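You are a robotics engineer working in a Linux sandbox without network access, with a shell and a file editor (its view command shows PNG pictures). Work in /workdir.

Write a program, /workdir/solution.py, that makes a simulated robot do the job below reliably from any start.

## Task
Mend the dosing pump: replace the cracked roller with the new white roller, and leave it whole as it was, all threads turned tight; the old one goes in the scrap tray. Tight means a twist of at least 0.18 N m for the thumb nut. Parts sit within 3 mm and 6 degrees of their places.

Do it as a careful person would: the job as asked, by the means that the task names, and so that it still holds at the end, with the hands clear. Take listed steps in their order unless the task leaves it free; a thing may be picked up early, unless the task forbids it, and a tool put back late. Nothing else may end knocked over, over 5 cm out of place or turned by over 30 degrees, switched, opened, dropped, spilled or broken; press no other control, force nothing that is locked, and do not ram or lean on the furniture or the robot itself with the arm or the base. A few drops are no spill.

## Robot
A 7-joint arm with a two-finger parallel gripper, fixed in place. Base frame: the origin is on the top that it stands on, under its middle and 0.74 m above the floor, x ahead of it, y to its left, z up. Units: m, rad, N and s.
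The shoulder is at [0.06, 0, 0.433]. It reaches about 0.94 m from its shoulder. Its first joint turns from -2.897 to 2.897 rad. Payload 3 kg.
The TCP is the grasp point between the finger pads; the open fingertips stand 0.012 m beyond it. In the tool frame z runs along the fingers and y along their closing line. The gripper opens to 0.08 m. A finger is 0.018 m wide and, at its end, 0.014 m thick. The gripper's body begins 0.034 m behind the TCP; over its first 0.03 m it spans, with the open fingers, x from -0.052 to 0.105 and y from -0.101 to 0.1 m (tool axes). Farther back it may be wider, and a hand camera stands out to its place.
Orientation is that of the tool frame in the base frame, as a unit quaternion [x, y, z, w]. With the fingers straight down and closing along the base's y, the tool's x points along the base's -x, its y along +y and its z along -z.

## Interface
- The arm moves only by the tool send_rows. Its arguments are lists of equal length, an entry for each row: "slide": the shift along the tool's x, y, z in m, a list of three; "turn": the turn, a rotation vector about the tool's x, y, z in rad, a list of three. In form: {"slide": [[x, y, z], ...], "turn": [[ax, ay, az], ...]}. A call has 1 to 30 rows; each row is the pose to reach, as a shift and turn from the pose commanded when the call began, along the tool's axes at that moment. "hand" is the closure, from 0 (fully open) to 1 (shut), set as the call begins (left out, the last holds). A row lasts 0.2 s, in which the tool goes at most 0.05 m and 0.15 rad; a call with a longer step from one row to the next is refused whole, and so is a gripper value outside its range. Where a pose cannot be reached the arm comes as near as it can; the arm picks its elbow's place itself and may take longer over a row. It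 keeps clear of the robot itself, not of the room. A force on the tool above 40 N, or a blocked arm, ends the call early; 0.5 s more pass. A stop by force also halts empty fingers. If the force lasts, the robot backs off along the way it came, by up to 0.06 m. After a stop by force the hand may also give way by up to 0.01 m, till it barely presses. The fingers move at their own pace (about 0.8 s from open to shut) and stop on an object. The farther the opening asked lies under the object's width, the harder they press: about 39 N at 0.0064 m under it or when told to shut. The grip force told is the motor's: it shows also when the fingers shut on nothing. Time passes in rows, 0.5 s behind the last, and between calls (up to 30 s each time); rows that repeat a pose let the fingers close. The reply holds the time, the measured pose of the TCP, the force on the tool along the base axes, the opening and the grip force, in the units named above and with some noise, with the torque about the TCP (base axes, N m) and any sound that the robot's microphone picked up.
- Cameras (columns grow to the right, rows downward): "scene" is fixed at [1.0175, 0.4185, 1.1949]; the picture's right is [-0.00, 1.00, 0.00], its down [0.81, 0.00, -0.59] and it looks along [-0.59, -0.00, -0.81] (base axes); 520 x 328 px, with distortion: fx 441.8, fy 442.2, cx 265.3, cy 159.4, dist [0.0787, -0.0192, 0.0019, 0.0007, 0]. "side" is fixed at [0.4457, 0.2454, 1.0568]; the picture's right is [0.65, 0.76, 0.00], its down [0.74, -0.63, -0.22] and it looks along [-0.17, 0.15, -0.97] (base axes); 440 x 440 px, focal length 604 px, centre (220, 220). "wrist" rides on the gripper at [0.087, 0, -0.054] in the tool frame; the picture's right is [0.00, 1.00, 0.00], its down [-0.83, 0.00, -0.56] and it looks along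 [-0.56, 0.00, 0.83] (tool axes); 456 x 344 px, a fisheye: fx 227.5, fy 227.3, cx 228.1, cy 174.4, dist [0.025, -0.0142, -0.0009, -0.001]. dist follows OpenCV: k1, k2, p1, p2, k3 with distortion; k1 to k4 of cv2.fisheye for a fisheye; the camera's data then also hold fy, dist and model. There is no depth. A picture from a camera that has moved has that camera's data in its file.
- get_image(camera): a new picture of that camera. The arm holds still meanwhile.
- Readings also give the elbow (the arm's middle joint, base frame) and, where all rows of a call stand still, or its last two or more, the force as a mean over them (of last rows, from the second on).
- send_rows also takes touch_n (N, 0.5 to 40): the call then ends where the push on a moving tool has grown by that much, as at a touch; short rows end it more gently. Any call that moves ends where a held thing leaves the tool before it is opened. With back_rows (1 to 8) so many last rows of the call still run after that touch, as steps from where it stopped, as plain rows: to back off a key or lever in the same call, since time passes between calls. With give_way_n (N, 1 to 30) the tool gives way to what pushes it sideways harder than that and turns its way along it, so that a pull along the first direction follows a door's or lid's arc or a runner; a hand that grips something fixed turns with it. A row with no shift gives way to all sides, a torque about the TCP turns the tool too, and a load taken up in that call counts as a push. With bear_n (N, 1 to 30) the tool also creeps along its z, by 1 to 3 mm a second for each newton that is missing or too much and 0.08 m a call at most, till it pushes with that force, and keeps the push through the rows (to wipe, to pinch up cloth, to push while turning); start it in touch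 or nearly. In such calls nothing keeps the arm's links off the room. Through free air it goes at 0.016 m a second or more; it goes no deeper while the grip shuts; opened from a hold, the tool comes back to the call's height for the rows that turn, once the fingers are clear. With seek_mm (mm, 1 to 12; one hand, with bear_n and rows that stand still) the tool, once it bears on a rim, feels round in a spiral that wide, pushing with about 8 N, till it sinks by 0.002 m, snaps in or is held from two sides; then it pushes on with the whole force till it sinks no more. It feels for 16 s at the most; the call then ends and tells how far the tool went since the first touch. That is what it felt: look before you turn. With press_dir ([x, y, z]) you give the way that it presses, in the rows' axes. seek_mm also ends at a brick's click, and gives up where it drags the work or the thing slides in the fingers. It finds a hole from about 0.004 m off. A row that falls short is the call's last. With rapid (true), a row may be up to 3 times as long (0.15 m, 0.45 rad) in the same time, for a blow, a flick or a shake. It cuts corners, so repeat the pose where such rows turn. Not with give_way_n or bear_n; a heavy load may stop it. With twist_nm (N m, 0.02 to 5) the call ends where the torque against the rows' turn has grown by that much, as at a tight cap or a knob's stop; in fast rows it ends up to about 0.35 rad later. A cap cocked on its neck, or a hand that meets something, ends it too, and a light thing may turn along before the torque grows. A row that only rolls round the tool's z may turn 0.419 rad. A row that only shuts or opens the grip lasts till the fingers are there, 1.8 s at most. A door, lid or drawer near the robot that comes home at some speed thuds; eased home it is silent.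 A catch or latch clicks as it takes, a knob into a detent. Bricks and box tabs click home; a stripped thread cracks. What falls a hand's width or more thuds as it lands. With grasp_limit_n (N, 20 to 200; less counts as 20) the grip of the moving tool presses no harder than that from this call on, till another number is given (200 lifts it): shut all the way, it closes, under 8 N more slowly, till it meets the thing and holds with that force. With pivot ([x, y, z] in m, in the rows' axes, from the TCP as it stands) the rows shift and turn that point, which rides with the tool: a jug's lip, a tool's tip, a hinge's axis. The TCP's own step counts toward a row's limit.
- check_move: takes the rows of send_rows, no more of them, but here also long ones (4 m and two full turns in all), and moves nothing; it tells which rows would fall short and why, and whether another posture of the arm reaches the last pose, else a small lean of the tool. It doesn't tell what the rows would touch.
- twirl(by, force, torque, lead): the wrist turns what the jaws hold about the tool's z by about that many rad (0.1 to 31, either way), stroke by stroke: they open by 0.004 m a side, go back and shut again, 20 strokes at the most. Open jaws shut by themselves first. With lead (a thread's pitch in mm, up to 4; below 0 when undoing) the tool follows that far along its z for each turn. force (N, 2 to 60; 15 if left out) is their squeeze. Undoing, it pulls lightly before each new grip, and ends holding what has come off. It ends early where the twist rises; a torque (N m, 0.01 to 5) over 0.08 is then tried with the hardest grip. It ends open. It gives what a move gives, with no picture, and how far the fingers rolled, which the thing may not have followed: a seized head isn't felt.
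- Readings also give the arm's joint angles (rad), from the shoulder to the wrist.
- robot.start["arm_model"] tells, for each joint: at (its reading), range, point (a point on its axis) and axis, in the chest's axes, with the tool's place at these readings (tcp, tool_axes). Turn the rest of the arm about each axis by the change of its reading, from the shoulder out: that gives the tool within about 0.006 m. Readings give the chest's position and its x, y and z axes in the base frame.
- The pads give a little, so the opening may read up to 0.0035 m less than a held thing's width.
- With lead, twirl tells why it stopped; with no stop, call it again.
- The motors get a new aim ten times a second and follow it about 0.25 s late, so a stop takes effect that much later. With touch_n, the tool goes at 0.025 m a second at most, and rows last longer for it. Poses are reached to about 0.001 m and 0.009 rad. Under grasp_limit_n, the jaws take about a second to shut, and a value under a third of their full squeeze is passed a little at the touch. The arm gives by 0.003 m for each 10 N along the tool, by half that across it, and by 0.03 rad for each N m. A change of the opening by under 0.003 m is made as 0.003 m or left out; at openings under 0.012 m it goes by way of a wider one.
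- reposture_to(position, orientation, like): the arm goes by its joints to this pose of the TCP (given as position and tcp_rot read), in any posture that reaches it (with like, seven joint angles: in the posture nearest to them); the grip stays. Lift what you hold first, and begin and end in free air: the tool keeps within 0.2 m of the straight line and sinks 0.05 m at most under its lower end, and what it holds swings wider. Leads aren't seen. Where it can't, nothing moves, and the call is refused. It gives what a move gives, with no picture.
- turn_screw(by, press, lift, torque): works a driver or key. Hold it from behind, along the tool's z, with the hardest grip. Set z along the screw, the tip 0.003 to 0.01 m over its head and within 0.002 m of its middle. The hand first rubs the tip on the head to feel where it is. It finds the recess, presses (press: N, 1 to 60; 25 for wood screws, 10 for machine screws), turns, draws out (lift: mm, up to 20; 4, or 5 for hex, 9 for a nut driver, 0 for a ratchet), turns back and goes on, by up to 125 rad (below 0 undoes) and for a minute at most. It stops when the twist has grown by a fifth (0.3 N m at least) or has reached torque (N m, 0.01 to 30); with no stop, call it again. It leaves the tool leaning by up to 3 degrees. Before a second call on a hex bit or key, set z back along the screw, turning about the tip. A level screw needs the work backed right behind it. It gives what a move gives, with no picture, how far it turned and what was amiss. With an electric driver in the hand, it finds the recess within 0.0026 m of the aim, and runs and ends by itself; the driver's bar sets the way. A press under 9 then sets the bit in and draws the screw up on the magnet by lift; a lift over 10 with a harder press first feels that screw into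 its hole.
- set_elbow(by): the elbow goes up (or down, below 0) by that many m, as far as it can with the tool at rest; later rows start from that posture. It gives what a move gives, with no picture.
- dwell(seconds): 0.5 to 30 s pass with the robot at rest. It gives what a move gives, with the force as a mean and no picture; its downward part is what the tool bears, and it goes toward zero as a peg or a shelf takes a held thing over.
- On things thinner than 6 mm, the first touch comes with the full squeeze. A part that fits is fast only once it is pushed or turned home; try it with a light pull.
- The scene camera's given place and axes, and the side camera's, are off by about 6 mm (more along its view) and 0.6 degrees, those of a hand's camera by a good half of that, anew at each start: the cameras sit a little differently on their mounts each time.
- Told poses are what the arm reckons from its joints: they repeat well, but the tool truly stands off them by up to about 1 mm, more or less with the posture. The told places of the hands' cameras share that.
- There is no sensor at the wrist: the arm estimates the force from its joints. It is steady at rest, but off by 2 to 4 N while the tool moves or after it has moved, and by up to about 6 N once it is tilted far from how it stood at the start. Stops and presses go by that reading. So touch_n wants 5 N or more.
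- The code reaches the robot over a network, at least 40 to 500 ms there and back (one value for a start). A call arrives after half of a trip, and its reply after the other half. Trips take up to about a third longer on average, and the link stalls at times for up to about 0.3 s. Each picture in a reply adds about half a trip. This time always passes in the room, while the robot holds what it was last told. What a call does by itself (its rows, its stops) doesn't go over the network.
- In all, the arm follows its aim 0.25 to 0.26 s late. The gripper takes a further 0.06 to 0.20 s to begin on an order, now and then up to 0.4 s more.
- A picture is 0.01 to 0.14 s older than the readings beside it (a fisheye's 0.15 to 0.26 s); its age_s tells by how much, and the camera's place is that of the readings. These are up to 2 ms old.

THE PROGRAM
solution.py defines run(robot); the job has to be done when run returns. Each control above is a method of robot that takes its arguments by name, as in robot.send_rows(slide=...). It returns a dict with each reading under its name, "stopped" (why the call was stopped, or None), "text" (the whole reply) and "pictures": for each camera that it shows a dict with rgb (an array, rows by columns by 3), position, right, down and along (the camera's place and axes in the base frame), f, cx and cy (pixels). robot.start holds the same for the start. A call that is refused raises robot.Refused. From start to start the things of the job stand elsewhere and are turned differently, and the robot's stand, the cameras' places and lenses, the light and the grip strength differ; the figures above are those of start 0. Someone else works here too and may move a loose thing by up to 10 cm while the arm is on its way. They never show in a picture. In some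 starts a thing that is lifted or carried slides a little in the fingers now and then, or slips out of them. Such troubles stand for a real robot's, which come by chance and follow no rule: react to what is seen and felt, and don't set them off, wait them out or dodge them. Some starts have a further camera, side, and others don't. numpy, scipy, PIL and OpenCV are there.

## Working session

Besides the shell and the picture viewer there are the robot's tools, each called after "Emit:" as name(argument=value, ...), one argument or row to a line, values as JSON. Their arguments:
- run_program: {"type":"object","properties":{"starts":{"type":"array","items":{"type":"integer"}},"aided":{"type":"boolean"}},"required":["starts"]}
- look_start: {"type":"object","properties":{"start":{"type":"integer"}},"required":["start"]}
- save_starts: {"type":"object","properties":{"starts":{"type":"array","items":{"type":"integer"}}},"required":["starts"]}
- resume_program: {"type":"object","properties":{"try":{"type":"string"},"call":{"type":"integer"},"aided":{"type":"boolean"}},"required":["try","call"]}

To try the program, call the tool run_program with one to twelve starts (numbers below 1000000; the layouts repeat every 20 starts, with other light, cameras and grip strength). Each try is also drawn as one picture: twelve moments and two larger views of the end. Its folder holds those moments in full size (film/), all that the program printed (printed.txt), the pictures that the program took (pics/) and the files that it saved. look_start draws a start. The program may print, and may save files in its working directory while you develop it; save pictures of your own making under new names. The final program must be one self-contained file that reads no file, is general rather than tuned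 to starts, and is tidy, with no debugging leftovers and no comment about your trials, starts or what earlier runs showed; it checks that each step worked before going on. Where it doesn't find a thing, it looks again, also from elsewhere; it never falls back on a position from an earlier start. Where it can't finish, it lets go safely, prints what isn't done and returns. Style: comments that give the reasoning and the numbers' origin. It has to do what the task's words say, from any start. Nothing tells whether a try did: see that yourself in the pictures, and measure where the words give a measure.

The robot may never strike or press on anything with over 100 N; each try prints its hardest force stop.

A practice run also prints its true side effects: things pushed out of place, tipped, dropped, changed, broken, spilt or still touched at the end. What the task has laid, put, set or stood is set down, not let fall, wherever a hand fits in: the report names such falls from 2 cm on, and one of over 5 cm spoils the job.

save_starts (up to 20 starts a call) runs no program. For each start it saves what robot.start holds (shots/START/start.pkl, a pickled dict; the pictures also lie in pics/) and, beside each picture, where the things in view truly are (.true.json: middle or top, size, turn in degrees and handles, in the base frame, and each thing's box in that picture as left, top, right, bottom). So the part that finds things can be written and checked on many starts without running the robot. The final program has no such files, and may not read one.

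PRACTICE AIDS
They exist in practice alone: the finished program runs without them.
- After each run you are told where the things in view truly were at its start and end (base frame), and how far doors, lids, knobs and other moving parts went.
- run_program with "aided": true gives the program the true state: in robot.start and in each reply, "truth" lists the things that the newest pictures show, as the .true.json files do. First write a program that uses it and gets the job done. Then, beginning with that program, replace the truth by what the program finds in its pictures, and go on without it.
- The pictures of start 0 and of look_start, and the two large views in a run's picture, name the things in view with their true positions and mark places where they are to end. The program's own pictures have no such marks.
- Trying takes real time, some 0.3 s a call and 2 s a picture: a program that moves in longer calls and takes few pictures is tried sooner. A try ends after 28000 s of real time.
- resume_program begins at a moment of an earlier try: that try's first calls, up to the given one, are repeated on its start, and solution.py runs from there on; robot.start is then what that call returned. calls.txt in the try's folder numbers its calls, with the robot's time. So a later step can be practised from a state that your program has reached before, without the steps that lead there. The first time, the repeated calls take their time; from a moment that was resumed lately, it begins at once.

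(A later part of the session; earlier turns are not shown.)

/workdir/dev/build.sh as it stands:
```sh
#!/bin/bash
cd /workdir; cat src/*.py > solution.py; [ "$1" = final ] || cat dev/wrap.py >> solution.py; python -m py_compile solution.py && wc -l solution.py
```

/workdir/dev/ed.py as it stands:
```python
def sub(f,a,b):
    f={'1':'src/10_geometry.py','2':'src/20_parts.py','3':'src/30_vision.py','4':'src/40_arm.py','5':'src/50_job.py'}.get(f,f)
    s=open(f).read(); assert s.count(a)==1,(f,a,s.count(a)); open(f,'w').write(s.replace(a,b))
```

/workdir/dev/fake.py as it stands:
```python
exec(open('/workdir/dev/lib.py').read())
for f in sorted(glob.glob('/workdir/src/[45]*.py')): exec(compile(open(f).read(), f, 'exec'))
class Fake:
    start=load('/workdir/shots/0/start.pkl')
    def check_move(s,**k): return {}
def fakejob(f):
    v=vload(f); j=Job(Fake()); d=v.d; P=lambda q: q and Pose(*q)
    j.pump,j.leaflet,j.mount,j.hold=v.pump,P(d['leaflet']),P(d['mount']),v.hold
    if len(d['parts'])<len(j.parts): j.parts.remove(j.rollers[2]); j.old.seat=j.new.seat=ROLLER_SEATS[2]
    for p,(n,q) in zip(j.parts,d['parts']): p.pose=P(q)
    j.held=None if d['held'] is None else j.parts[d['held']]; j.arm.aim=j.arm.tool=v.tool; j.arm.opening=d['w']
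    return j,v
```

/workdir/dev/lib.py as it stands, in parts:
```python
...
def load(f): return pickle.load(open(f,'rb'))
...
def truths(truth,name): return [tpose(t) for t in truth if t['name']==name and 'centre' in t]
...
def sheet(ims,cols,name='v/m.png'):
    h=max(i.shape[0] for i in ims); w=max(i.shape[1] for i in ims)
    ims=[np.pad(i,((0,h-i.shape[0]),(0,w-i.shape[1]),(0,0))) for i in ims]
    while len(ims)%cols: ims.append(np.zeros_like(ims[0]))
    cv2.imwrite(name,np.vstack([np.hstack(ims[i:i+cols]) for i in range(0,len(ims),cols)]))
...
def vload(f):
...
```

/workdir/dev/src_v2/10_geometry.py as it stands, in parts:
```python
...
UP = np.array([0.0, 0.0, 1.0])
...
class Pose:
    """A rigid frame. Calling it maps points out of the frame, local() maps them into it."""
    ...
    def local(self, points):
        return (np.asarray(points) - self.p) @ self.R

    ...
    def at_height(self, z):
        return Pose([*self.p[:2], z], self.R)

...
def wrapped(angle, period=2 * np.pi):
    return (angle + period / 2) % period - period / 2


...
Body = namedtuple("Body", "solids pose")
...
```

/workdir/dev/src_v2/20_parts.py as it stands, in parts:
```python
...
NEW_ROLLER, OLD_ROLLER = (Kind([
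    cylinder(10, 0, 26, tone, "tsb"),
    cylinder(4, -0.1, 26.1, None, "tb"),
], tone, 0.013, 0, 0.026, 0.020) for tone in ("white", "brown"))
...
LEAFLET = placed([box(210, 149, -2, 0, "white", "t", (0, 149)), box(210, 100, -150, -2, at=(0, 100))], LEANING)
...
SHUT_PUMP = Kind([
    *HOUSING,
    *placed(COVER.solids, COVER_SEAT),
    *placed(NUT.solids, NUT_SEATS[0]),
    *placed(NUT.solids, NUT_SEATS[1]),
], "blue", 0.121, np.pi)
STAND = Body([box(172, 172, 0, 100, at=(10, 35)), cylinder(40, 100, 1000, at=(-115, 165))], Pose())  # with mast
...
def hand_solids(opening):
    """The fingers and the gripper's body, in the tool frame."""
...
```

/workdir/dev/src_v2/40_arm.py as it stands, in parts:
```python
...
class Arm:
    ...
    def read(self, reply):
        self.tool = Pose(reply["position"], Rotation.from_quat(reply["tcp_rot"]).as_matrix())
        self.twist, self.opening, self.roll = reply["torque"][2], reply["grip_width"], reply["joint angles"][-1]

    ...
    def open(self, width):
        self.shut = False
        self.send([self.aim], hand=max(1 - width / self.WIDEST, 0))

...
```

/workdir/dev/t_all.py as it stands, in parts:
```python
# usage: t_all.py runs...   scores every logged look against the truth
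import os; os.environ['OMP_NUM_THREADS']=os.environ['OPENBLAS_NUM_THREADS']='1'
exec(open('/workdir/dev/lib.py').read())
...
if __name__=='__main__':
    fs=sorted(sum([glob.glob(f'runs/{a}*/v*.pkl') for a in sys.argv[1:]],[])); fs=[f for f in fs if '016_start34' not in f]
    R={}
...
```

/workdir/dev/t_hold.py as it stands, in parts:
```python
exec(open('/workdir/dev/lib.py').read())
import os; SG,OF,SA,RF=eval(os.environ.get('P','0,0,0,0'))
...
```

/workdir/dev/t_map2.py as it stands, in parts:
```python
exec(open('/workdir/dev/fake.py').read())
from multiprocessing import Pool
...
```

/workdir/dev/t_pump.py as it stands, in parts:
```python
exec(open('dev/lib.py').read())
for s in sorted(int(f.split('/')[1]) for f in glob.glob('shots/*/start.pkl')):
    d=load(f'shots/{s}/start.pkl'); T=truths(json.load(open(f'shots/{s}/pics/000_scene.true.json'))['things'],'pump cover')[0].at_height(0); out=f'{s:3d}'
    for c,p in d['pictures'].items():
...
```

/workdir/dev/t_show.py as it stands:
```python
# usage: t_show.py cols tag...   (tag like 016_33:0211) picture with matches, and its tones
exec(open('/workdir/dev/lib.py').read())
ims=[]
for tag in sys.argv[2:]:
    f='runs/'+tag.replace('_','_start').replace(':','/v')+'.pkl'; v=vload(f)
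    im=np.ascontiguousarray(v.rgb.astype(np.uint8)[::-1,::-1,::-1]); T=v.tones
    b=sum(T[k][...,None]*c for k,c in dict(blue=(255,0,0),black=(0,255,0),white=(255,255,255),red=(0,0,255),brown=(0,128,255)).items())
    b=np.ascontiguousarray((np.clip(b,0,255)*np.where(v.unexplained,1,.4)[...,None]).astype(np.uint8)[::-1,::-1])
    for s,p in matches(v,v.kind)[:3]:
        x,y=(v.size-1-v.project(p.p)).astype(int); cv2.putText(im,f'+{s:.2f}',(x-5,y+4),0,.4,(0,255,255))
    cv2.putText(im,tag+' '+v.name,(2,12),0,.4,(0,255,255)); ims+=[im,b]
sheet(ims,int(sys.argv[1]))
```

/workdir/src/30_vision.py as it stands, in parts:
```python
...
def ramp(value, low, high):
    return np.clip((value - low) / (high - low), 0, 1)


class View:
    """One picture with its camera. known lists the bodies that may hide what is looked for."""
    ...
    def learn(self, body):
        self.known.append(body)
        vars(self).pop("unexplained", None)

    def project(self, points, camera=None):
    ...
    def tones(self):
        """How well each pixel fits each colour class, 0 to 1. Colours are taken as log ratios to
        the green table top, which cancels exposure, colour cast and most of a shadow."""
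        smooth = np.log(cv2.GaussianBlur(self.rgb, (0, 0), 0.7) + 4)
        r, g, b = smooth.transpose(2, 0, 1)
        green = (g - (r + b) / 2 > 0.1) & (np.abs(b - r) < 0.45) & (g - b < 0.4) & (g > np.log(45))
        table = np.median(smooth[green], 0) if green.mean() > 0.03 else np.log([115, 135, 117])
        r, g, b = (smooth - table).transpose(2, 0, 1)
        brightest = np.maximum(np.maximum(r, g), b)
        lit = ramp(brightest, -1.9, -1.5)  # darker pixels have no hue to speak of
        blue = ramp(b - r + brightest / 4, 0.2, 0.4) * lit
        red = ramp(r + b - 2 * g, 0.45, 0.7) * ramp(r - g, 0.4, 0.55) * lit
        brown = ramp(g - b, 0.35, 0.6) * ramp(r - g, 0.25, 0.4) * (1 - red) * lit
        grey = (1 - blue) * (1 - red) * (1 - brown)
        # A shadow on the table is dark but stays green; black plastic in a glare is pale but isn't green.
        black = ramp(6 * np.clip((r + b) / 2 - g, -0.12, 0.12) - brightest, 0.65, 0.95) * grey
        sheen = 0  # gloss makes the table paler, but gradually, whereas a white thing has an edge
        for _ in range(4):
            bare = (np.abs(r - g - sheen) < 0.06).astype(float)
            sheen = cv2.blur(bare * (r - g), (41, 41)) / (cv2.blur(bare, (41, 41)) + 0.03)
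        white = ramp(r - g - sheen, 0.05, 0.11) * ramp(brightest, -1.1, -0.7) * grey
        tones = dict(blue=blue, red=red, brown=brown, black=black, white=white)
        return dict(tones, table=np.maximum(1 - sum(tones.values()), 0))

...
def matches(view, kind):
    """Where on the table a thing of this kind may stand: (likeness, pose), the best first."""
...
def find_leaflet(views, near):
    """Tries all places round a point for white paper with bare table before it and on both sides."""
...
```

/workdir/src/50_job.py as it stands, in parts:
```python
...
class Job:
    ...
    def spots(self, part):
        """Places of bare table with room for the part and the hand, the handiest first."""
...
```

Emit:
run_program(
  starts=[34,26,49,52,56,57,58,59,60,81,83,68],
  aided=true,
)

```text
start 34: the program ran to its end; ended at 892 s after 524 calls; force stops 0; side effects: none; picture: runs/018_start34/film.png
truly, at the start (base frame, m): white roller middle [0.227, 0.508, 0.073], turned 45.0 degrees; white roller middle [0.238, 0.468, 0.073], turned 45.0 degrees; white roller middle [0.203, 0.356, 0.013], turned 150.0 degrees; roller spider middle [0.24, 0.496, 0.095], turned 45.0 degrees; pump cover middle [0.244, 0.491, 0.098], turned 45.0 degrees; thumb nut middle [0.197, 0.445, 0.119], turned 45.0 degrees; thumb nut middle [0.291, 0.538, 0.119], turned 45.0 degrees; cracked roller middle [0.267, 0.498, 0.073], turned 45.0 degrees; scrap tray top [0.45, 0.655, 0.004], turned -64.0 degrees; pump leaflet middle [0.119, 0.689, 0.133], turned 38.0 degrees
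truly, at the end (base frame, m): white roller middle [0.227, 0.508, 0.073], turned 45.0 degrees; white roller middle [0.238, 0.468, 0.073], turned 45.0 degrees; white roller middle [0.268, 0.498, 0.073], turned -129.0 degrees; roller spider middle [0.24, 0.496, 0.095], turned 45.0 degrees; pump cover middle [0.245, 0.492, 0.098], turned 45.0 degrees; thumb nut middle [0.197, 0.445, 0.119], turned 120.0 degrees; thumb nut middle [0.291, 0.538, 0.119], turned 125.0 degrees; cracked roller middle [0.451, 0.656, 0.017], turned 26.0 degrees; scrap tray top [0.45, 0.655, 0.004], turned -64.0 degrees; scrap tray middle [0.45, 0.655, 0.011], turned -64.0 degrees; pump leaflet middle [0.119, 0.689, 0.133], turned 38.0 degrees
returned 524 calls, cpu 25 | The pump is mended.

start 26: the program ran to its end; ended at 1055 s after 531 calls; force stops 0; side effects: none; picture: runs/018_start26/film.png
truly, at the start (base frame, m): white roller middle [0.156, 0.438, 0.073], turned 45.0 degrees; white roller middle [0.167, 0.398, 0.073], turned 45.0 degrees; white roller middle [0.359, 0.416, 0.013], turned 175.0 degrees; roller spider middle [0.169, 0.425, 0.095], turned 45.0 degrees; pump cover middle [0.173, 0.421, 0.098], turned 45.0 degrees; thumb nut middle [0.127, 0.374, 0.119], turned 45.0 degrees; thumb nut middle [0.22, 0.467, 0.119], turned 45.0 degrees; cracked roller middle [0.197, 0.427, 0.073], turned 45.0 degrees; scrap tray top [0.351, 0.597, 0.004], turned -99.0 degrees; pump leaflet middle [-0.068, 0.595, 0.133], turned 56.0 degrees
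truly, at the end (base frame, m): white roller middle [0.156, 0.438, 0.073], turned 45.0 degrees; white roller middle [0.167, 0.398, 0.073], turned 45.0 degrees; white roller middle [0.197, 0.427, 0.073], turned -131.0 degrees; roller spider middle [0.169, 0.425, 0.095], turned 45.0 degrees; pump cover middle [0.173, 0.421, 0.098], turned 45.0 degrees; thumb nut middle [0.127, 0.374, 0.119], turned 120.0 degrees; thumb nut middle [0.22, 0.467, 0.119], turned 127.0 degrees; cracked roller middle [0.351, 0.597, 0.017], turned -9.0 degrees; scrap tray top [0.351, 0.597, 0.004], turned -99.0 degrees; scrap tray middle [0.351, 0.597, 0.011], turned -99.0 degrees; pump leaflet middle [-0.068, 0.595, 0.133], turned 56.0 degrees
returned 531 calls, cpu 25 | put the cover on: it isn't where it was. The pump is mended.

start 49: the program ran to its end; ended at 983 s after 543 calls; force stops 0; side effects: none; picture: runs/018_start49/film.png
truly, at the start (base frame, m): white roller middle [0.227, 0.438, 0.073], turned 45.0 degrees; white roller middle [0.238, 0.397, 0.073], turned 45.0 degrees; white roller middle [0.193, 0.504, 0.013], turned 111.0 degrees; roller spider middle [0.24, 0.425, 0.095], turned 45.0 degrees; pump cover middle [0.244, 0.421, 0.098], turned 45.0 degrees; thumb nut middle [0.197, 0.374, 0.119], turned 45.0 degrees; thumb nut middle [0.291, 0.467, 0.119], turned 45.0 degrees; cracked roller middle [0.267, 0.427, 0.073], turned 45.0 degrees; scrap tray top [0.485, 0.638, 0.004], turned 132.0 degrees; pump leaflet middle [0.065, 0.62, 0.133], turned 37.0 degrees
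truly, at the end (base frame, m): white roller middle [0.227, 0.438, 0.073], turned 45.0 degrees; white roller middle [0.238, 0.398, 0.073], turned 45.0 degrees; white roller middle [0.268, 0.427, 0.073], turned 165.0 degrees; roller spider middle [0.24, 0.425, 0.095], turned 45.0 degrees; pump cover middle [0.245, 0.421, 0.098], turned 45.0 degrees; thumb nut middle [0.197, 0.374, 0.119], turned 127.0 degrees; thumb nut middle [0.291, 0.467, 0.119], turned 114.0 degrees; cracked roller middle [0.486, 0.637, 0.017], turned 56.0 degrees; scrap tray top [0.485, 0.638, 0.004], turned 132.0 degrees; scrap tray middle [0.485, 0.638, 0.011], turned 132.0 degrees; pump leaflet middle [0.065, 0.62, 0.133], turned 37.0 degrees
returned 543 calls, cpu 26 | The pump is mended.

start 52: the program ran to its end; ended at 882 s after 528 calls; force stops 0; side effects: none; picture: runs/018_start52/film.png
truly, at the start (base frame, m): white roller middle [0.192, 0.473, 0.073], turned 45.0 degrees; white roller middle [0.202, 0.433, 0.073], turned 45.0 degrees; white roller middle [0.345, 0.537, 0.013], turned -139.0 degrees; roller spider middle [0.204, 0.46, 0.095], turned 45.0 degrees; pump cover middle [0.209, 0.456, 0.098], turned 45.0 degrees; thumb nut middle [0.162, 0.409, 0.119], turned 45.0 degrees; thumb nut middle [0.255, 0.503, 0.119], turned 45.0 degrees; cracked roller middle [0.232, 0.462, 0.073], turned 45.0 degrees; scrap tray top [0.439, 0.395, 0.004], turned 139.0 degrees; pump leaflet middle [0.023, 0.543, 0.133], turned 35.0 degrees
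truly, at the end (base frame, m): white roller middle [0.192, 0.473, 0.073], turned 45.0 degrees; white roller middle [0.202, 0.433, 0.073], turned 45.0 degrees; white roller middle [0.232, 0.463, 0.073], turned -121.0 degrees; roller spider middle [0.204, 0.461, 0.095], turned 45.0 degrees; pump cover middle [0.209, 0.456, 0.098], turned 45.0 degrees; thumb nut middle [0.162, 0.409, 0.119], turned 121.0 degrees; thumb nut middle [0.255, 0.503, 0.119], turned -48.0 degrees; cracked roller middle [0.44, 0.395, 0.017], turned -60.0 degrees; scrap tray top [0.439, 0.395, 0.004], turned 139.0 degrees; scrap tray middle [0.439, 0.395, 0.011], turned 139.0 degrees
returned 528 calls, cpu 24 | The pump is mended.

start 56: the program ran to its end; ended at 119 s after 68 calls; force stops 0; side effects: none; picture: runs/018_start56/film.png
truly, at the start (base frame, m): white roller middle [0.121, 0.473, 0.073], turned 45.0 degrees; white roller middle [0.132, 0.433, 0.073], turned 45.0 degrees; white roller middle [0.318, 0.585, 0.013], turned -163.0 degrees; roller spider middle [0.134, 0.46, 0.095], turned 45.0 degrees; pump cover middle [0.138, 0.456, 0.098], turned 45.0 degrees; thumb nut middle [0.091, 0.409, 0.119], turned 45.0 degrees; thumb nut middle [0.185, 0.503, 0.119], turned 45.0 degrees; cracked roller middle [0.161, 0.462, 0.073], turned 45.0 degrees; scrap tray top [0.412, 0.519, 0.004], turned 58.0 degrees; pump leaflet middle [-0.031, 0.713, 0.133], turned 51.0 degrees
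truly, at the end (base frame, m): white roller middle [0.121, 0.473, 0.073], turned 45.0 degrees; white roller middle [0.132, 0.433, 0.073], turned 45.0 degrees; white roller middle [0.318, 0.585, 0.013], turned -163.0 degrees; roller spider middle [0.134, 0.46, 0.095], turned 45.0 degrees; pump cover middle [0.138, 0.456, 0.098], turned 45.0 degrees; thumb nut middle [0.091, 0.409, 0.119], turned 45.0 degrees; thumb nut middle [0.185, 0.503, 0.119], turned 45.0 degrees; cracked roller middle [0.161, 0.462, 0.073], turned 45.0 degrees; scrap tray top [0.412, 0.519, 0.004], turned 58.0 degrees; scrap tray middle [0.412, 0.519, 0.011], turned 58.0 degrees; pump leaflet middle [-0.031, 0.713, 0.133], turned 51.0 degrees
returned 68 calls, cpu 11 | Stopped: the new roller was not found. Not done: find the new roller; take the left thumb nut off; take the ri

start 57: the program ran to its end; ended at 890 s after 533 calls; force stops 0; side effects: none; picture: runs/018_start57/film.png
truly, at the start (base frame, m): white roller middle [0.52, 0.299, 0.073], turned 0.0 degrees; white roller middle [0.499, 0.263, 0.073], turned 0.0 degrees; white roller middle [0.37, 0.254, 0.013], turned 73.0 degrees; roller spider middle [0.52, 0.281, 0.095], turned 0.0 degrees; pump cover middle [0.52, 0.275, 0.098], turned 0.0 degrees; thumb nut middle [0.454, 0.275, 0.119], turned 0.0 degrees; thumb nut middle [0.586, 0.275, 0.119], turned 0.0 degrees; cracked roller middle [0.541, 0.263, 0.073], turned 0.0 degrees; scrap tray top [0.67, 0.096, 0.004], turned -92.0 degrees
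truly, at the end (base frame, m): white roller middle [0.52, 0.299, 0.073], turned 0.0 degrees; white roller middle [0.499, 0.263, 0.073], turned 0.0 degrees; white roller middle [0.541, 0.264, 0.073], turned 172.0 degrees; roller spider middle [0.52, 0.281, 0.095], turned 1.0 degrees; pump cover middle [0.52, 0.275, 0.098], turned 0.0 degrees; thumb nut middle [0.454, 0.275, 0.119], turned 80.0 degrees; thumb nut middle [0.586, 0.275, 0.119], turned -92.0 degrees; cracked roller middle [0.671, 0.095, 0.017], turned 8.0 degrees; scrap tray top [0.67, 0.096, 0.004], turned -92.0 degrees; scrap tray middle [0.67, 0.096, 0.011], turned -92.0 degrees
returned 533 calls, cpu 25 | The pump is mended.

start 58: the program ran to its end; ended at 1099 s after 564 calls; force stops 0; side effects: none; picture: runs/018_start58/film.png
truly, at the start (base frame, m): white roller middle [0.192, 0.473, 0.073], turned 45.0 degrees; white roller middle [0.202, 0.433, 0.073], turned 45.0 degrees; white roller middle [0.104, 0.522, 0.013], turned 69.0 degrees; roller spider middle [0.204, 0.46, 0.095], turned 45.0 degrees; pump cover middle [0.209, 0.456, 0.098], turned 45.0 degrees; thumb nut middle [0.162, 0.409, 0.119], turned 45.0 degrees; thumb nut middle [0.255, 0.503, 0.119], turned 45.0 degrees; cracked roller middle [0.232, 0.462, 0.073], turned 45.0 degrees; scrap tray top [0.315, 0.606, 0.004], turned -111.0 degrees; pump leaflet middle [0.03, 0.665, 0.133], turned 42.0 degrees
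truly, at the end (base frame, m): white roller middle [0.192, 0.473, 0.073], turned 45.0 degrees; white roller middle [0.202, 0.433, 0.073], turned 45.0 degrees; white roller middle [0.232, 0.462, 0.073], turned 125.0 degrees; roller spider middle [0.204, 0.461, 0.095], turned 45.0 degrees; pump cover middle [0.209, 0.456, 0.098], turned 45.0 degrees; thumb nut middle [0.162, 0.409, 0.119], turned 99.0 degrees; thumb nut middle [0.255, 0.503, 0.119], turned 143.0 degrees; cracked roller middle [0.314, 0.606, 0.017], turned 33.0 degrees; scrap tray top [0.315, 0.606, 0.004], turned -111.0 degrees; scrap tray middle [0.315, 0.606, 0.011], turned -111.0 degrees; pump leaflet middle [0.03, 0.665, 0.133], turned 42.0 degrees
returned 564 calls, cpu 27 | put the new roller on: it isn't where it was. The pump is mended.

start 59: the program ran to its end; ended at 905 s after 529 calls; force stops 0; side effects: none; picture: runs/018_start59/film.png
truly, at the start (base frame, m): white roller middle [0.402, -0.192, 0.073], turned -45.0 degrees; white roller middle [0.362, -0.202, 0.073], turned -45.0 degrees; white roller middle [0.368, -0.073, 0.013], turned -116.0 degrees; roller spider middle [0.39, -0.204, 0.095], turned -45.0 degrees; pump cover middle [0.385, -0.209, 0.098], turned -45.0 degrees; thumb nut middle [0.339, -0.162, 0.119], turned -45.0 degrees; thumb nut middle [0.432, -0.255, 0.119], turned -45.0 degrees; cracked roller middle [0.392, -0.232, 0.073], turned -45.0 degrees; scrap tray top [0.524, -0.37, 0.004], turned 129.0 degrees; scrap tray middle [0.524, -0.37, 0.011], turned 129.0 degrees
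truly, at the end (base frame, m): white roller middle [0.402, -0.192, 0.073], turned -45.0 degrees; white roller middle [0.362, -0.202, 0.073], turned -45.0 degrees; white roller middle [0.391, -0.232, 0.073], turned -63.0 degrees; roller spider middle [0.39, -0.204, 0.095], turned -45.0 degrees; pump cover middle [0.386, -0.209, 0.098], turned -45.0 degrees; thumb nut middle [0.339, -0.162, 0.119], turned -149.0 degrees; thumb nut middle [0.432, -0.255, 0.119], turned -143.0 degrees; cracked roller middle [0.525, -0.371, 0.017], turned -96.0 degrees; scrap tray top [0.524, -0.37, 0.004], turned 129.0 degrees; scrap tray middle [0.524, -0.37, 0.011], turned 129.0 degrees; pump leaflet middle [0.545, -0.042, 0.133], turned -49.0 degrees
returned 529 calls, cpu 26 | The pump is mended.

start 60: the program ran to its end; ended at 904 s after 523 calls; force stops 0; side effects: none; picture: runs/018_start60/film.png
truly, at the start (base frame, m): white roller middle [0.156, 0.438, 0.073], turned 45.0 degrees; white roller middle [0.167, 0.398, 0.073], turned 45.0 degrees; white roller middle [0.24, 0.587, 0.013], turned 134.0 degrees; roller spider middle [0.169, 0.425, 0.095], turned 45.0 degrees; pump cover middle [0.173, 0.421, 0.098], turned 45.0 degrees; thumb nut middle [0.127, 0.374, 0.119], turned 45.0 degrees; thumb nut middle [0.22, 0.467, 0.119], turned 45.0 degrees; cracked roller middle [0.197, 0.427, 0.073], turned 45.0 degrees; scrap tray top [0.427, 0.557, 0.004], turned -102.0 degrees; pump leaflet middle [-0.027, 0.507, 0.133], turned 43.0 degrees
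truly, at the end (base frame, m): white roller middle [0.156, 0.438, 0.073], turned 45.0 degrees; white roller middle [0.167, 0.398, 0.073], turned 45.0 degrees; white roller middle [0.197, 0.427, 0.073], turned -162.0 degrees; roller spider middle [0.169, 0.425, 0.095], turned 45.0 degrees; pump cover middle [0.174, 0.421, 0.098], turned 45.0 degrees; thumb nut middle [0.127, 0.374, 0.119], turned 121.0 degrees; thumb nut middle [0.22, 0.467, 0.119], turned 133.0 degrees; cracked roller middle [0.427, 0.557, 0.017], turned -12.0 degrees; scrap tray top [0.427, 0.557, 0.004], turned -102.0 degrees; scrap tray middle [0.427, 0.557, 0.011], turned -102.0 degrees
returned 523 calls, cpu 24 | The pump is mended.

start 81: the program ran to its end; ended at 969 s after 527 calls; force stops 0; side effects: none; picture: runs/018_start81/film.png
truly, at the start (base frame, m): white roller middle [0.262, 0.544, 0.073], turned 45.0 degrees; white roller middle [0.273, 0.504, 0.073], turned 45.0 degrees; white roller middle [0.411, 0.491, 0.013], turned -153.0 degrees; roller spider middle [0.275, 0.531, 0.095], turned 45.0 degrees; pump cover middle [0.279, 0.527, 0.098], turned 45.0 degrees; thumb nut middle [0.233, 0.48, 0.119], turned 45.0 degrees; thumb nut middle [0.326, 0.573, 0.119], turned 45.0 degrees; cracked roller middle [0.303, 0.533, 0.073], turned 45.0 degrees; scrap tray top [0.391, 0.707, 0.004], turned -43.0 degrees
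truly, at the end (base frame, m): white roller middle [0.262, 0.544, 0.073], turned 45.0 degrees; white roller middle [0.273, 0.504, 0.073], turned 45.0 degrees; white roller middle [0.302, 0.533, 0.073], turned -99.0 degrees; roller spider middle [0.275, 0.531, 0.095], turned 45.0 degrees; pump cover middle [0.279, 0.527, 0.098], turned 44.0 degrees; thumb nut middle [0.233, 0.48, 0.119], turned -75.0 degrees; thumb nut middle [0.326, 0.573, 0.119], turned -48.0 degrees; cracked roller middle [0.383, 0.699, 0.017], turned 72.0 degrees; scrap tray top [0.391, 0.707, 0.004], turned -43.0 degrees; scrap tray middle [0.391, 0.707, 0.011], turned -43.0 degrees; pump leaflet middle [0.047, 0.726, 0.133], turned 41.0 degrees
returned 527 calls, cpu 24 | The pump is mended.

start 83: the program ran to its end; ended at 923 s after 553 calls; force stops 0; side effects: none; picture: runs/018_start83/film.png
truly, at the start (base frame, m): white roller middle [0.156, 0.579, 0.073], turned 45.0 degrees; white roller middle [0.167, 0.539, 0.073], turned 45.0 degrees; white roller middle [0.272, 0.744, 0.013], turned 174.0 degrees; roller spider middle [0.169, 0.566, 0.095], turned 45.0 degrees; pump cover middle [0.173, 0.562, 0.098], turned 45.0 degrees; thumb nut middle [0.127, 0.515, 0.119], turned 45.0 degrees; thumb nut middle [0.22, 0.609, 0.119], turned 45.0 degrees; cracked roller middle [0.197, 0.568, 0.073], turned 45.0 degrees; scrap tray top [0.412, 0.65, 0.004], turned -15.0 degrees; pump leaflet middle [-0.074, 0.648, 0.133], turned 56.0 degrees
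truly, at the end (base frame, m): white roller middle [0.156, 0.579, 0.073], turned 45.0 degrees; white roller middle [0.167, 0.539, 0.073], turned 45.0 degrees; white roller middle [0.197, 0.569, 0.073], turned -131.0 degrees; roller spider middle [0.169, 0.567, 0.095], turned 45.0 degrees; pump cover middle [0.174, 0.562, 0.098], turned 44.0 degrees; thumb nut middle [0.127, 0.515, 0.119], turned 116.0 degrees; thumb nut middle [0.22, 0.609, 0.119], turned 122.0 degrees; cracked roller middle [0.413, 0.65, 0.017], turned -33.0 degrees; scrap tray top [0.412, 0.65, 0.004], turned -15.0 degrees; scrap tray middle [0.412, 0.65, 0.011], turned -15.0 degrees
returned 553 calls, cpu 26 | The pump is mended.

start 68: the program ran to its end; ended at 902 s after 546 calls; force stops 1, the hardest at 40 N; side effects: none; picture: runs/018_start68/film.png
truly, at the start (base frame, m): white roller middle [0.262, 0.473, 0.073], turned 45.0 degrees; white roller middle [0.273, 0.433, 0.073], turned 45.0 degrees; white roller middle [0.247, 0.556, 0.013], turned -83.0 degrees; roller spider middle [0.275, 0.46, 0.095], turned 45.0 degrees; pump cover middle [0.279, 0.456, 0.098], turned 45.0 degrees; thumb nut middle [0.233, 0.409, 0.119], turned 45.0 degrees; thumb nut middle [0.326, 0.503, 0.119], turned 45.0 degrees; cracked roller middle [0.303, 0.462, 0.073], turned 45.0 degrees; scrap tray top [0.5, 0.638, 0.004], turned 8.0 degrees; pump leaflet middle [0.047, 0.614, 0.133], turned 30.0 degrees
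truly, at the end (base frame, m): white roller middle [0.262, 0.473, 0.073], turned 45.0 degrees; white roller middle [0.273, 0.433, 0.073], turned 45.0 degrees; white roller middle [0.302, 0.463, 0.073], turned -10.0 degrees; roller spider middle [0.275, 0.461, 0.095], turned 45.0 degrees; pump cover middle [0.28, 0.457, 0.098], turned 45.0 degrees; thumb nut middle [0.233, 0.409, 0.119], turned 125.0 degrees; thumb nut middle [0.326, 0.503, 0.119], turned -48.0 degrees; cracked roller middle [0.484, 0.636, 0.017], turned 63.0 degrees; scrap tray top [0.5, 0.638, 0.004], turned 8.0 degrees; scrap tray middle [0.5, 0.638, 0.011], turned 8.0 degrees
returned 546 calls, cpu 26 | The pump is mended.
```

```bash
cd /workdir; ls runs/018_start56/v*.pkl | sed 's/.*\/v//; s/.pkl//' | tr '\n' ' '; python dev/t_all.py 018 | grep -E "true|false"; grep -B1 "passed its limit" runs/018_start68/log.txt runs/017_start35/log.txt | cut -c1-330; python dev/t_show.py 4 018_56:0031 018_56:0034
```

```text
0004 0007 0010 0013 0016 0019 0022 0025 0028 0031 0034 0037 0040 0043 0046 0049 0052 0055 0058 0061 0064 0067 false cover 24 med 0.58 worst 0.6@018_26:0209 0.6@018_34:0209 0.59@018_34:0306
false spider 22 med 0.0 worst 0.43@018_60:0275 0.41@018_60:0227 0.0@018_26:0229
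false tray 46 med 0.0 worst 0.0@018_26:0028 0.0@018_26:0244 0.0@018_26:0252
false nut 44 med 0.0 worst 0.42@018_59:0109 0.38@018_59:0426 0.0@018_26:0106
false roller 41 med 0.0 worst 0.0@018_26:0031 0.0@018_26:0255 0.0@018_34:0034
true0 cover 23 med 0.96 worst 0.95@018_49:0205 0.95@018_52:0304 0.95@018_60:0301
true0 spider 22 med 0.91 worst 0.86@018_49:0227 0.87@018_34:0279 0.87@018_49:0296
true0 tray 46 med 0.99 worst 0.98@018_34:0247 0.98@018_34:0523 0.98@018_52:0248
true0 nut 44 med 0.94 worst 0.89@018_57:0433 0.9@018_34:0328 0.91@018_34:0189
true0 roller 32 med 0.96 worst 0.29@018_56:0061 0.31@018_56:0031 0.37@018_56:0052
true1 roller 1 med 0.33 worst 0.33@018_56:0034
runs/018_start68/log.txt-105 park>set_down>travel>move send_rows n=10 {} t=178.9 p=[0.3784, 0.3576, 0.0335] j7=-1.333 F=[-1.1, 2.4, 0.4] T=[-0.19, -0.24, -0.09] w=0.0263 g=33.8 
runs/018_start68/log.txt:106 park>set_down>feel send_rows n=28 {'touch_n': 6} t=183.3 p=[0.3784, 0.3577, 0.0161] j7=-1.328 F=[1.5, 1.3, -1.8] T=[-0.08, -0.04, -0.17] w=0.0263 g=34.1 stops so far: 1, the hardest at 40 N | stopped in row 20: the force on the tool passed its limit at 40 N (the readings are from after the stop); the
--
runs/017_start35/log.txt-298 install>slip_on>home_in send_rows n=5 {} t=518.9 p=[0.4902, 0.2637, 0.1248] j7=-1.794 F=[1.0, -2.1, -0.8] T=[0.39, 0.11, -0.11] w=0.0189 g=44.2 
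runs/017_start35/log.txt:299 install>slip_on>feel send_rows n=28 {'touch_n': 6} t=525.0 p=[0.4907, 0.2636, 0.0862] j7=-1.766 F=[1.3, -1.9, -0.4] T=[0.43, 0.15, -0.25] w=0.0189 g=43.7 stops so far: 1, the hardest at 40 N | stopped in row 28: the force on the tool passed its limit at 40 N (the readings are from after the stop); th
```

View /workdir/v/m.png

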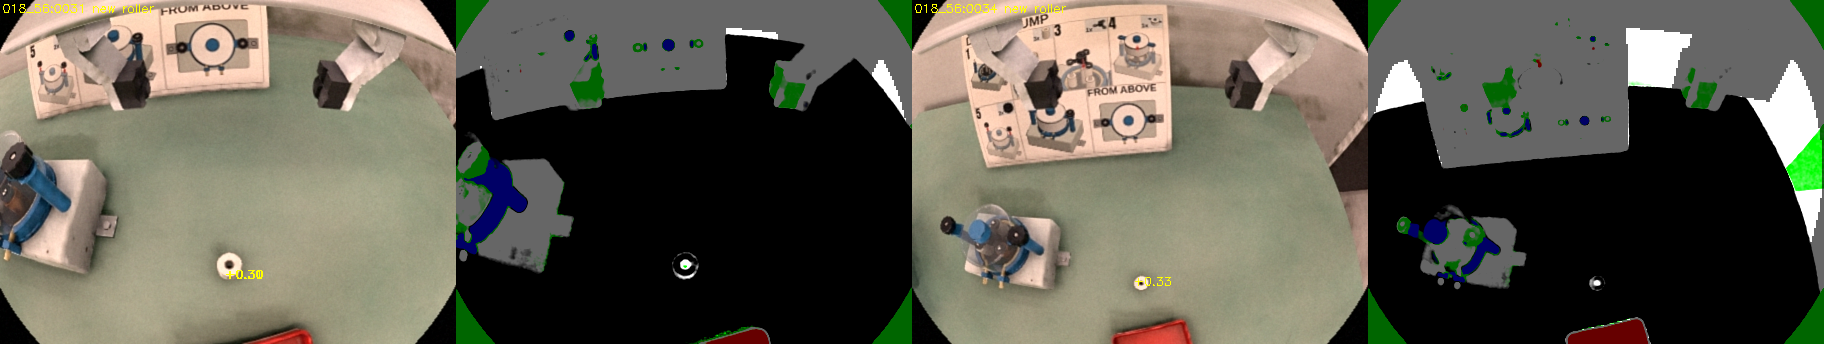

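Emit:
save_starts(
  starts=[201,202,203,204,205,206,207,208,209,210,211,213,215,217,219,221,222,223,224,225],
)

```text
shots/201: start.pkl, pics/000_scene.true.json, pics/000_wrist.true.json, pics/000_side.true.json
shots/202: start.pkl, pics/000_scene.true.json, pics/000_wrist.true.json, pics/000_side.true.json
shots/203: start.pkl, pics/000_scene.true.json, pics/000_wrist.true.json, pics/000_side.true.json
shots/204: start.pkl, pics/000_scene.true.json, pics/000_wrist.true.json, pics/000_side.true.json
shots/205: start.pkl, pics/000_scene.true.json, pics/000_wrist.true.json, pics/000_side.true.json
shots/206: start.pkl, pics/000_scene.true.json, pics/000_wrist.true.json, pics/000_side.true.json
shots/207: start.pkl, pics/000_scene.true.json, pics/000_wrist.true.json, pics/000_side.true.json
shots/208: start.pkl, pics/000_scene.true.json, pics/000_wrist.true.json, pics/000_side.true.json
shots/209: start.pkl, pics/000_scene.true.json, pics/000_wrist.true.json, pics/000_side.true.json
shots/210: start.pkl, pics/000_scene.true.json, pics/000_wrist.true.json, pics/000_side.true.json
shots/211: start.pkl, pics/000_scene.true.json, pics/000_wrist.true.json, pics/000_side.true.json
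shots/213: start.pkl, pics/000_scene.true.json, pics/000_wrist.true.json, pics/000_side.true.json
shots/215: start.pkl, pics/000_scene.true.json, pics/000_wrist.true.json, pics/000_side.true.json
shots/217: start.pkl, pics/000_scene.true.json, pics/000_wrist.true.json, pics/000_side.true.json
shots/219: start.pkl, pics/000_scene.true.json, pics/000_wrist.true.json, pics/000_side.true.json
shots/221: start.pkl, pics/000_scene.true.json, pics/000_wrist.true.json, pics/000_side.true.json
shots/222: start.pkl, pics/000_scene.true.json, pics/000_wrist.true.json, pics/000_side.true.json
shots/223: start.pkl, pics/000_scene.true.json, pics/000_wrist.true.json, pics/000_side.true.json
shots/224: start.pkl, pics/000_scene.true.json, pics/000_wrist.true.json, pics/000_side.true.json
shots/225: start.pkl, pics/000_scene.true.json, pics/000_wrist.true.json, pics/000_side.true.json
```

Emit:
save_starts(
  starts=[226,227,228,229,230,231,233,235,237,239,241,242,243,244,245,246,247,248,249,250],
)

```text
shots/226: start.pkl, pics/000_scene.true.json, pics/000_wrist.true.json, pics/000_side.true.json
shots/227: start.pkl, pics/000_scene.true.json, pics/000_wrist.true.json, pics/000_side.true.json
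shots/228: start.pkl, pics/000_scene.true.json, pics/000_wrist.true.json, pics/000_side.true.json
shots/229: start.pkl, pics/000_scene.true.json, pics/000_wrist.true.json, pics/000_side.true.json
shots/230: start.pkl, pics/000_scene.true.json, pics/000_wrist.true.json, pics/000_side.true.json
shots/231: start.pkl, pics/000_scene.true.json, pics/000_wrist.true.json, pics/000_side.true.json
shots/233: start.pkl, pics/000_scene.true.json, pics/000_wrist.true.json, pics/000_side.true.json
shots/235: start.pkl, pics/000_scene.true.json, pics/000_wrist.true.json, pics/000_side.true.json
shots/237: start.pkl, pics/000_scene.true.json, pics/000_wrist.true.json, pics/000_side.true.json
shots/239: start.pkl, pics/000_scene.true.json, pics/000_wrist.true.json, pics/000_side.true.json
shots/241: start.pkl, pics/000_scene.true.json, pics/000_wrist.true.json, pics/000_side.true.json
shots/242: start.pkl, pics/000_scene.true.json, pics/000_wrist.true.json, pics/000_side.true.json
shots/243: start.pkl, pics/000_scene.true.json, pics/000_wrist.true.json, pics/000_side.true.json
shots/244: start.pkl, pics/000_scene.true.json, pics/000_wrist.true.json, pics/000_side.true.json
shots/245: start.pkl, pics/000_scene.true.json, pics/000_wrist.true.json, pics/000_side.true.json
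shots/246: start.pkl, pics/000_scene.true.json, pics/000_wrist.true.json, pics/000_side.true.json
shots/247: start.pkl, pics/000_scene.true.json, pics/000_wrist.true.json, pics/000_side.true.json
shots/248: start.pkl, pics/000_scene.true.json, pics/000_wrist.true.json, pics/000_side.true.json
shots/249: start.pkl, pics/000_scene.true.json, pics/000_wrist.true.json, pics/000_side.true.json
shots/250: start.pkl, pics/000_scene.true.json, pics/000_wrist.true.json, pics/000_side.true.json
```

Emit:
save_starts(
  starts=[251,253,255,257,259,261,262,263,264,265,266,267,268,269,270,271,273,275,277,279],
)

```text
shots/251: start.pkl, pics/000_scene.true.json, pics/000_wrist.true.json, pics/000_side.true.json
shots/253: start.pkl, pics/000_scene.true.json, pics/000_wrist.true.json, pics/000_side.true.json
shots/255: start.pkl, pics/000_scene.true.json, pics/000_wrist.true.json, pics/000_side.true.json
shots/257: start.pkl, pics/000_scene.true.json, pics/000_wrist.true.json, pics/000_side.true.json
shots/259: start.pkl, pics/000_scene.true.json, pics/000_wrist.true.json, pics/000_side.true.json
shots/261: start.pkl, pics/000_scene.true.json, pics/000_wrist.true.json, pics/000_side.true.json
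shots/262: start.pkl, pics/000_scene.true.json, pics/000_wrist.true.json, pics/000_side.true.json
shots/263: start.pkl, pics/000_scene.true.json, pics/000_wrist.true.json, pics/000_side.true.json
shots/264: start.pkl, pics/000_scene.true.json, pics/000_wrist.true.json, pics/000_side.true.json
shots/265: start.pkl, pics/000_scene.true.json, pics/000_wrist.true.json, pics/000_side.true.json
shots/266: start.pkl, pics/000_scene.true.json, pics/000_wrist.true.json, pics/000_side.true.json
shots/267: start.pkl, pics/000_scene.true.json, pics/000_wrist.true.json, pics/000_side.true.json
shots/268: start.pkl, pics/000_scene.true.json, pics/000_wrist.true.json, pics/000_side.true.json
shots/269: start.pkl, pics/000_scene.true.json, pics/000_wrist.true.json, pics/000_side.true.json
shots/270: start.pkl, pics/000_scene.true.json, pics/000_wrist.true.json, pics/000_side.true.json
shots/271: start.pkl, pics/000_scene.true.json, pics/000_wrist.true.json, pics/000_side.true.json
shots/273: start.pkl, pics/000_scene.true.json, pics/000_wrist.true.json, pics/000_side.true.json
shots/275: start.pkl, pics/000_scene.true.json, pics/000_wrist.true.json, pics/000_side.true.json
shots/277: start.pkl, pics/000_scene.true.json, pics/000_wrist.true.json, pics/000_side.true.json
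shots/279: start.pkl, pics/000_scene.true.json, pics/000_wrist.true.json, pics/000_side.true.json
```

```bash
cd /workdir && cat > dev/t_cams.py <<'E'
exec(open('dev/lib.py').read())
R=[]
for s in sorted(int(f.split('/')[1]) for f in glob.glob('shots/*/start.pkl')):
    d=load(f'shots/{s}/start.pkl'); v=View(d['pictures']['wrist']); T=truths(json.load(open(f'shots/{s}/pics/000_scene.true.json'))['things'],'pump cover')[0].at_height(0)
    sm=np.log(cv2.GaussianBlur(v.rgb,(0,0),.7)+4); r,g,b=sm.transpose(2,0,1)
    green = (g - (r + b) / 2 > 0.1) & (np.abs(b - r) < 0.45) & (g - b < 0.4) & (g > np.log(45))
    loose=(g - (r + b) / 2 > 0.03)&(g>np.log(45))&(np.abs(b-r)<.6); loose[:120][...]&=True
    t=np.median(sm[loose],0); noise=np.median(np.abs(v.rgb-cv2.blur(v.rgb,(3,3)))[loose])
    R.append((s,*(np.exp(t)-4),t[1]-(t[0]+t[2])/2,t[2]-t[0],green.mean(),green.mean()/loose.mean(),noise,(v.rgb.max(2)>250).mean()))
R=np.array(R); pick=[]
for k,n in enumerate('r g b green b-r share kept noise clipped'.split(),1):
    o=np.argsort(R[:,k]); print(n,'med %.2f'%np.median(R[:,k]),' '.join('%.2f@%d'%(R[i,k],R[i,0]) for i in [*o[:3],*o[-3:]]))
    if n in ('g','green','b-r'): pick+=[o[0],o[1],o[-1],o[-2]]
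    if n in ('noise','clipped'): pick+=[o[-1],o[-2]]
ims=[]
for i in pick:
    im=cv2.resize(load(f'shots/{int(R[i,0])}/start.pkl')['pictures']['wrist']['rgb'].astype(np.uint8)[::-1,::-1,::-1],None,fx=.7,fy=.7); cv2.putText(im,str(int(R[i,0])),(5,20),0,.7,(0,255,255),2); ims.append(im)
sheet(ims,4)
E
python dev/t_cams.py
```

```text
r med 113.52 75.51@244 75.71@14 83.64@271 170.39@227 171.47@53 179.74@221
g med 131.21 78.34@14 92.22@244 100.15@271 184.95@53 189.59@227 201.69@221
b med 115.96 64.01@14 82.35@244 85.40@208 151.74@53 164.66@227 173.71@221
green med 0.13 0.08@16 0.10@249 0.10@207 0.16@277 0.16@51 0.18@15
b-r med 0.01 -0.25@16 -0.16@14 -0.15@207 0.17@250 0.19@262 0.30@51
share med 0.38 0.22@273 0.24@16 0.26@0 0.51@15 0.51@231 0.52@211
kept med 0.79 0.34@16 0.42@207 0.42@257 0.91@63 0.92@279 0.94@45
noise med 0.78 0.44@3 0.44@225 0.56@9 1.56@43 1.56@13 1.67@239
clipped med 0.00 0.00@0 0.00@1 0.00@5 0.05@273 0.06@266 0.10@53
```

View /workdir/v/m.png

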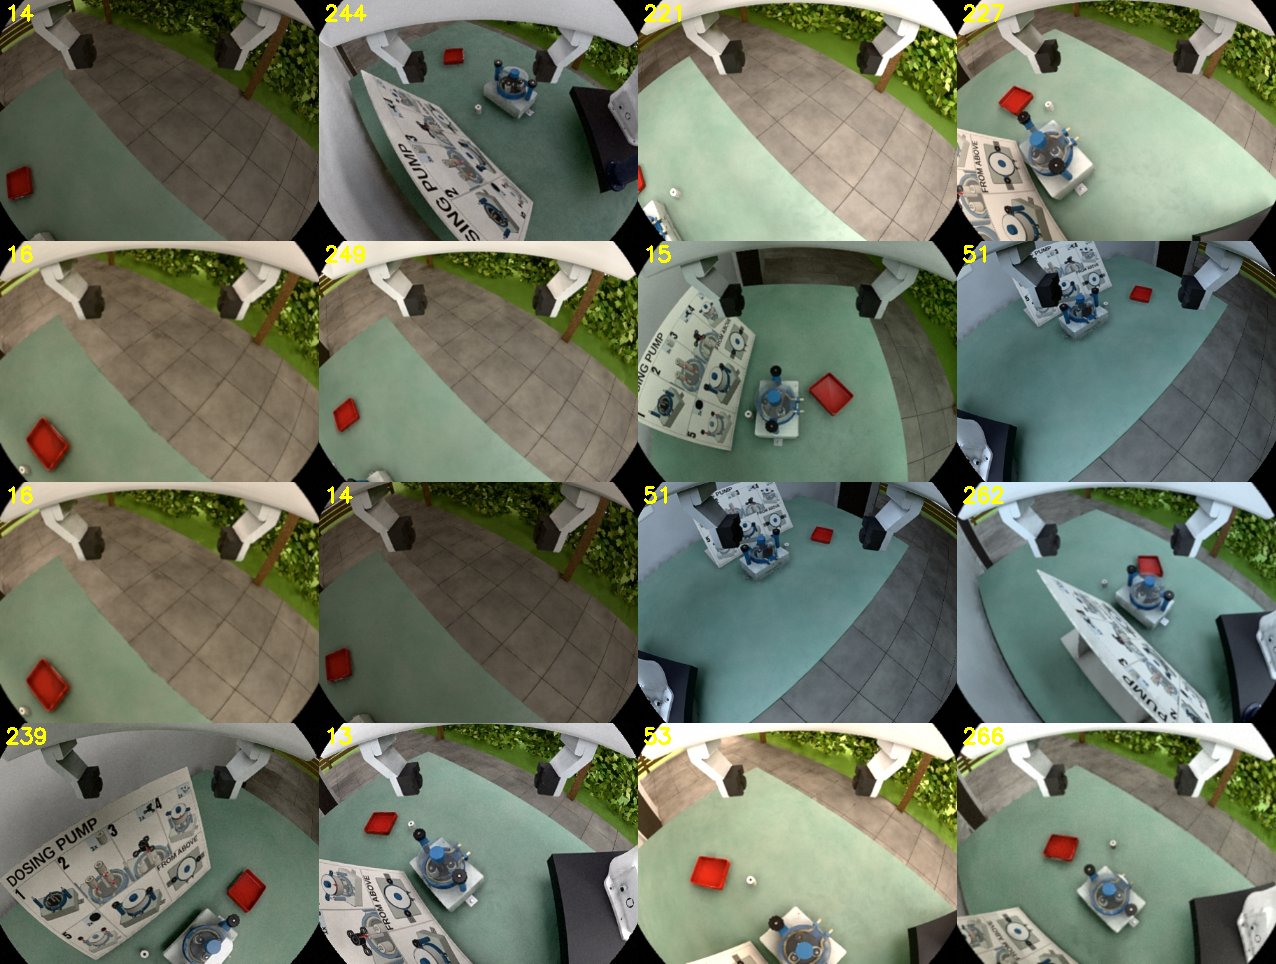

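```bash
cd /workdir && python - <<'E'
exec(open('dev/ed.py').read())
sub('3',"green = (g - (r + b) / 2 > 0.1) &","green = (g - (r + b) / 2 > 0.06) &")
sub('3',"""        sheen = 0  # gloss makes the table paler, but gradually, whereas a white thing has an edge
        for _ in range(4):
            bare = (np.abs(r - g - sheen) < 0.06).astype(float)
            sheen = cv2.blur(bare * (r - g), (41, 41)) / (cv2.blur(bare, (41, 41)) + 0.03)
        white = ramp(r - g - sheen, 0.05, 0.11) * ramp(brightest, -1.1, -0.7) * grey
""","""        pale = np.maximum(r, (r + b) / 2) - g  # white things are creamy, or neutral where overexposed
        sheen = 0  # gloss makes the table paler, but gradually, whereas a white thing has an edge
        for _ in range(4):
            bare = (np.abs(pale - sheen) < 0.06).astype(float)
            sheen = cv2.blur(bare * pale, (41, 41)) / (cv2.blur(bare, (41, 41)) + 0.03)
        white = ramp(pale - sheen + ramp(g, 0.35, 0.6) / 20, 0.05, 0.11) * ramp(brightest, -1.1, -0.7) * grey
""")
E
python dev/t_all.py 016 017 018 | grep -E "roller|true"
cat > dev/t_leaf2.py <<'E'
import os; os.environ['OMP_NUM_THREADS']=os.environ['OPENBLAS_NUM_THREADS']='1'
exec(open('/workdir/dev/fake.py').read())
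from multiprocessing import Pool
def one(d):
    fs=sorted(glob.glob(d+'/v*.pkl')); k=[i for i,f in enumerate(fs[:30]) if load(f)['pump']][0]; j,_=fakejob(fs[k]); old=j.leaflet
    V=[View(p,j.mount,[Body(hand_solids(p['w']),Pose(p['tcp'],p['R'])),STAND,Body(SHUT_PUMP.solids,j.pump)]) for p in map(load,fs[k-8:k-5])]
    T=[t for f in fs[:k] for t in load(f)['truth'] or [] if t['name']=='pump leaflet']
    j.leaflet=find_leaflet(V[:2],j.pump.p)
    if not j.leaflet or not T: return d[5:]+' NONE'
    for v in V: v.learn(Body(LEAFLET,j.leaflet))
    j.overview=V; sc=lambda k: max([0]+[m[0] for v in V for m in matches(v,k)])
    return '%s %s %.1f spots %d roller %.2f'%(d[5:].replace('start',''),(j.leaflet.local(T[0]['centre'])[:2]*1000).round().astype(int),np.degrees(wrapped(j.leaflet.yaw-np.radians(T[0]['yaw']))),len(j.spots(j.cover)),sc(NEW_ROLLER))
with Pool(2) as P: print(' | '.join(P.map(one,sorted(sum([glob.glob(f'runs/{a}*') for a in sys.argv[1:]],[])))))
E
python dev/t_leaf2.py 017 018; dev/build.sh
```

```text
false roller 100 med 0.0 worst 0.0@016_27:0030 0.0@016_27:0276 0.0@016_31:0029
seat roller 33 med 1.0 worst 1.0@016_27:0251 1.0@016_31:0256 1.0@016_33:0244
seat roller 33 med 1.0 worst 0.98@016_33:0302 0.98@018_68:0301 1.0@016_27:0298
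still roller 29 med 1.0 worst 1.0@017_26:0266 1.0@017_34:0274 1.0@017_35:0265
stilld roller 29 med 0.72 worst 1.87@018_83:0266 1.21@018_60:0258 1.2@018_59:0261
true0 cover 71 med 0.96 worst 0.0@017_26:0338 0.0@017_26:0341 0.95@016_31:0216
true0 spider 69 med 0.89 worst 0.84@016_33:0238 0.84@016_36:0239 0.84@018_49:0227
true0 tray 131 med 0.99 worst 0.97@016_31:0278 0.97@016_31:0571 0.98@016_27:0273
true0 nut 174 med 0.91 worst 0.85@017_36:0109 0.86@016_33:0182 0.86@016_36:0109
true0 roller 89 med 0.96 worst 0.29@018_56:0031 0.32@018_56:0061 0.48@018_56:0052
true1 spider 1 med 0.61 worst 0.61@017_49:0243
true1 roller 1 med 0.45 worst 0.45@018_56:0034
017_26 [ 0 94] -0.3 spots 157 roller 0.92 | 017_34 [ 0 95] 0.1 spots 214 roller 0.95 | 017_35 [ 1 94] 0.6 spots 179 roller 0.97 | 017_36 [ 1 93] -0.1 spots 111 roller 0.91 | 017_40 [ 0 96] -0.4 spots 153 roller 0.97 | 017_48 [ 1 95] 0.7 spots 221 roller 0.96 | 017_49 [ 1 95] 0.7 spots 184 roller 0.97 | 017_50 [ 1 92] 0.4 spots 268 roller 0.97 | 017_52 [ 1 96] 0.3 spots 128 roller 0.93 | 017_54 [ 0 95] 0.0 spots 214 roller 0.96 | 017_55 [ 0 94] 0.6 spots 179 roller 0.97 | 017_62 [ 0 95] -0.0 spots 198 roller 0.96 | 018_26 [ 0 93] -0.3 spots 157 roller 0.92 | 018_34 [ 0 95] 0.0 spots 213 roller 0.97 | 018_49 [ 1 95] 0.7 spots 184 roller 0.97 | 018_52 [ 1 96] 0.3 spots 128 roller 0.93 | 018_56 [ 0 94] -0.2 spots 106 roller 0.85 | 018_57 [ 1 94] 0.0 spots 193 roller 0.97 | 018_58 [ 0 95] 0.0 spots 201 roller 0.97 | 018_59 [ 1 96] -0.4 spots 186 roller 0.95 | 018_60 [-1 96] -0.4 spots 152 roller 0.97 | 018_68 [ 0 95] 0.5 spots 214 roller 0.97 | 018_81 [ 0 95] 0.6 spots 258 roller 0.95 | 018_83 [ 0 95] 0.4 spots 190 roller 0.96
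1317 solution.py
```

```bash
cd /workdir && python - <<'E'
exec(open('dev/lib.py').read())
v=vload('runs/018_start56/v0031.pkl'); t=[q for q in truths(v.d['truth'],'white roller') if q.p[2]<.01][0]
x,y=v.project(t(.026*UP)).astype(int); print(v.rgb[y,x-20:x+2:2].astype(int).tolist()); print({k:T[y,x-8].round(2) for k,T in v.tones.items()})
sm=np.log(v.rgb+4); r,g,b=sm.transpose(2,0,1); green=(g-(r+b)/2>.06)&(np.abs(b-r)<.45)&(g-b<.4)&(g>np.log(45)); print(green.mean(),np.median(v.rgb[green],0))
E
```

```text
[[151, 148, 123], [143, 137, 116], [133, 131, 106], [131, 123, 102], [202, 181, 157], [255, 230, 206], [254, 231, 207], [255, 229, 206], [158, 127, 108], [71, 56, 45], [53, 43, 34]]
{'blue': np.float32(0.0), 'red': np.float32(0.0), 'brown': np.float32(0.0), 'black': np.float32(0.0), 'white': np.float64(0.25), 'table': np.float64(0.75)}
0.634077927376581 [152. 152. 126.]
```

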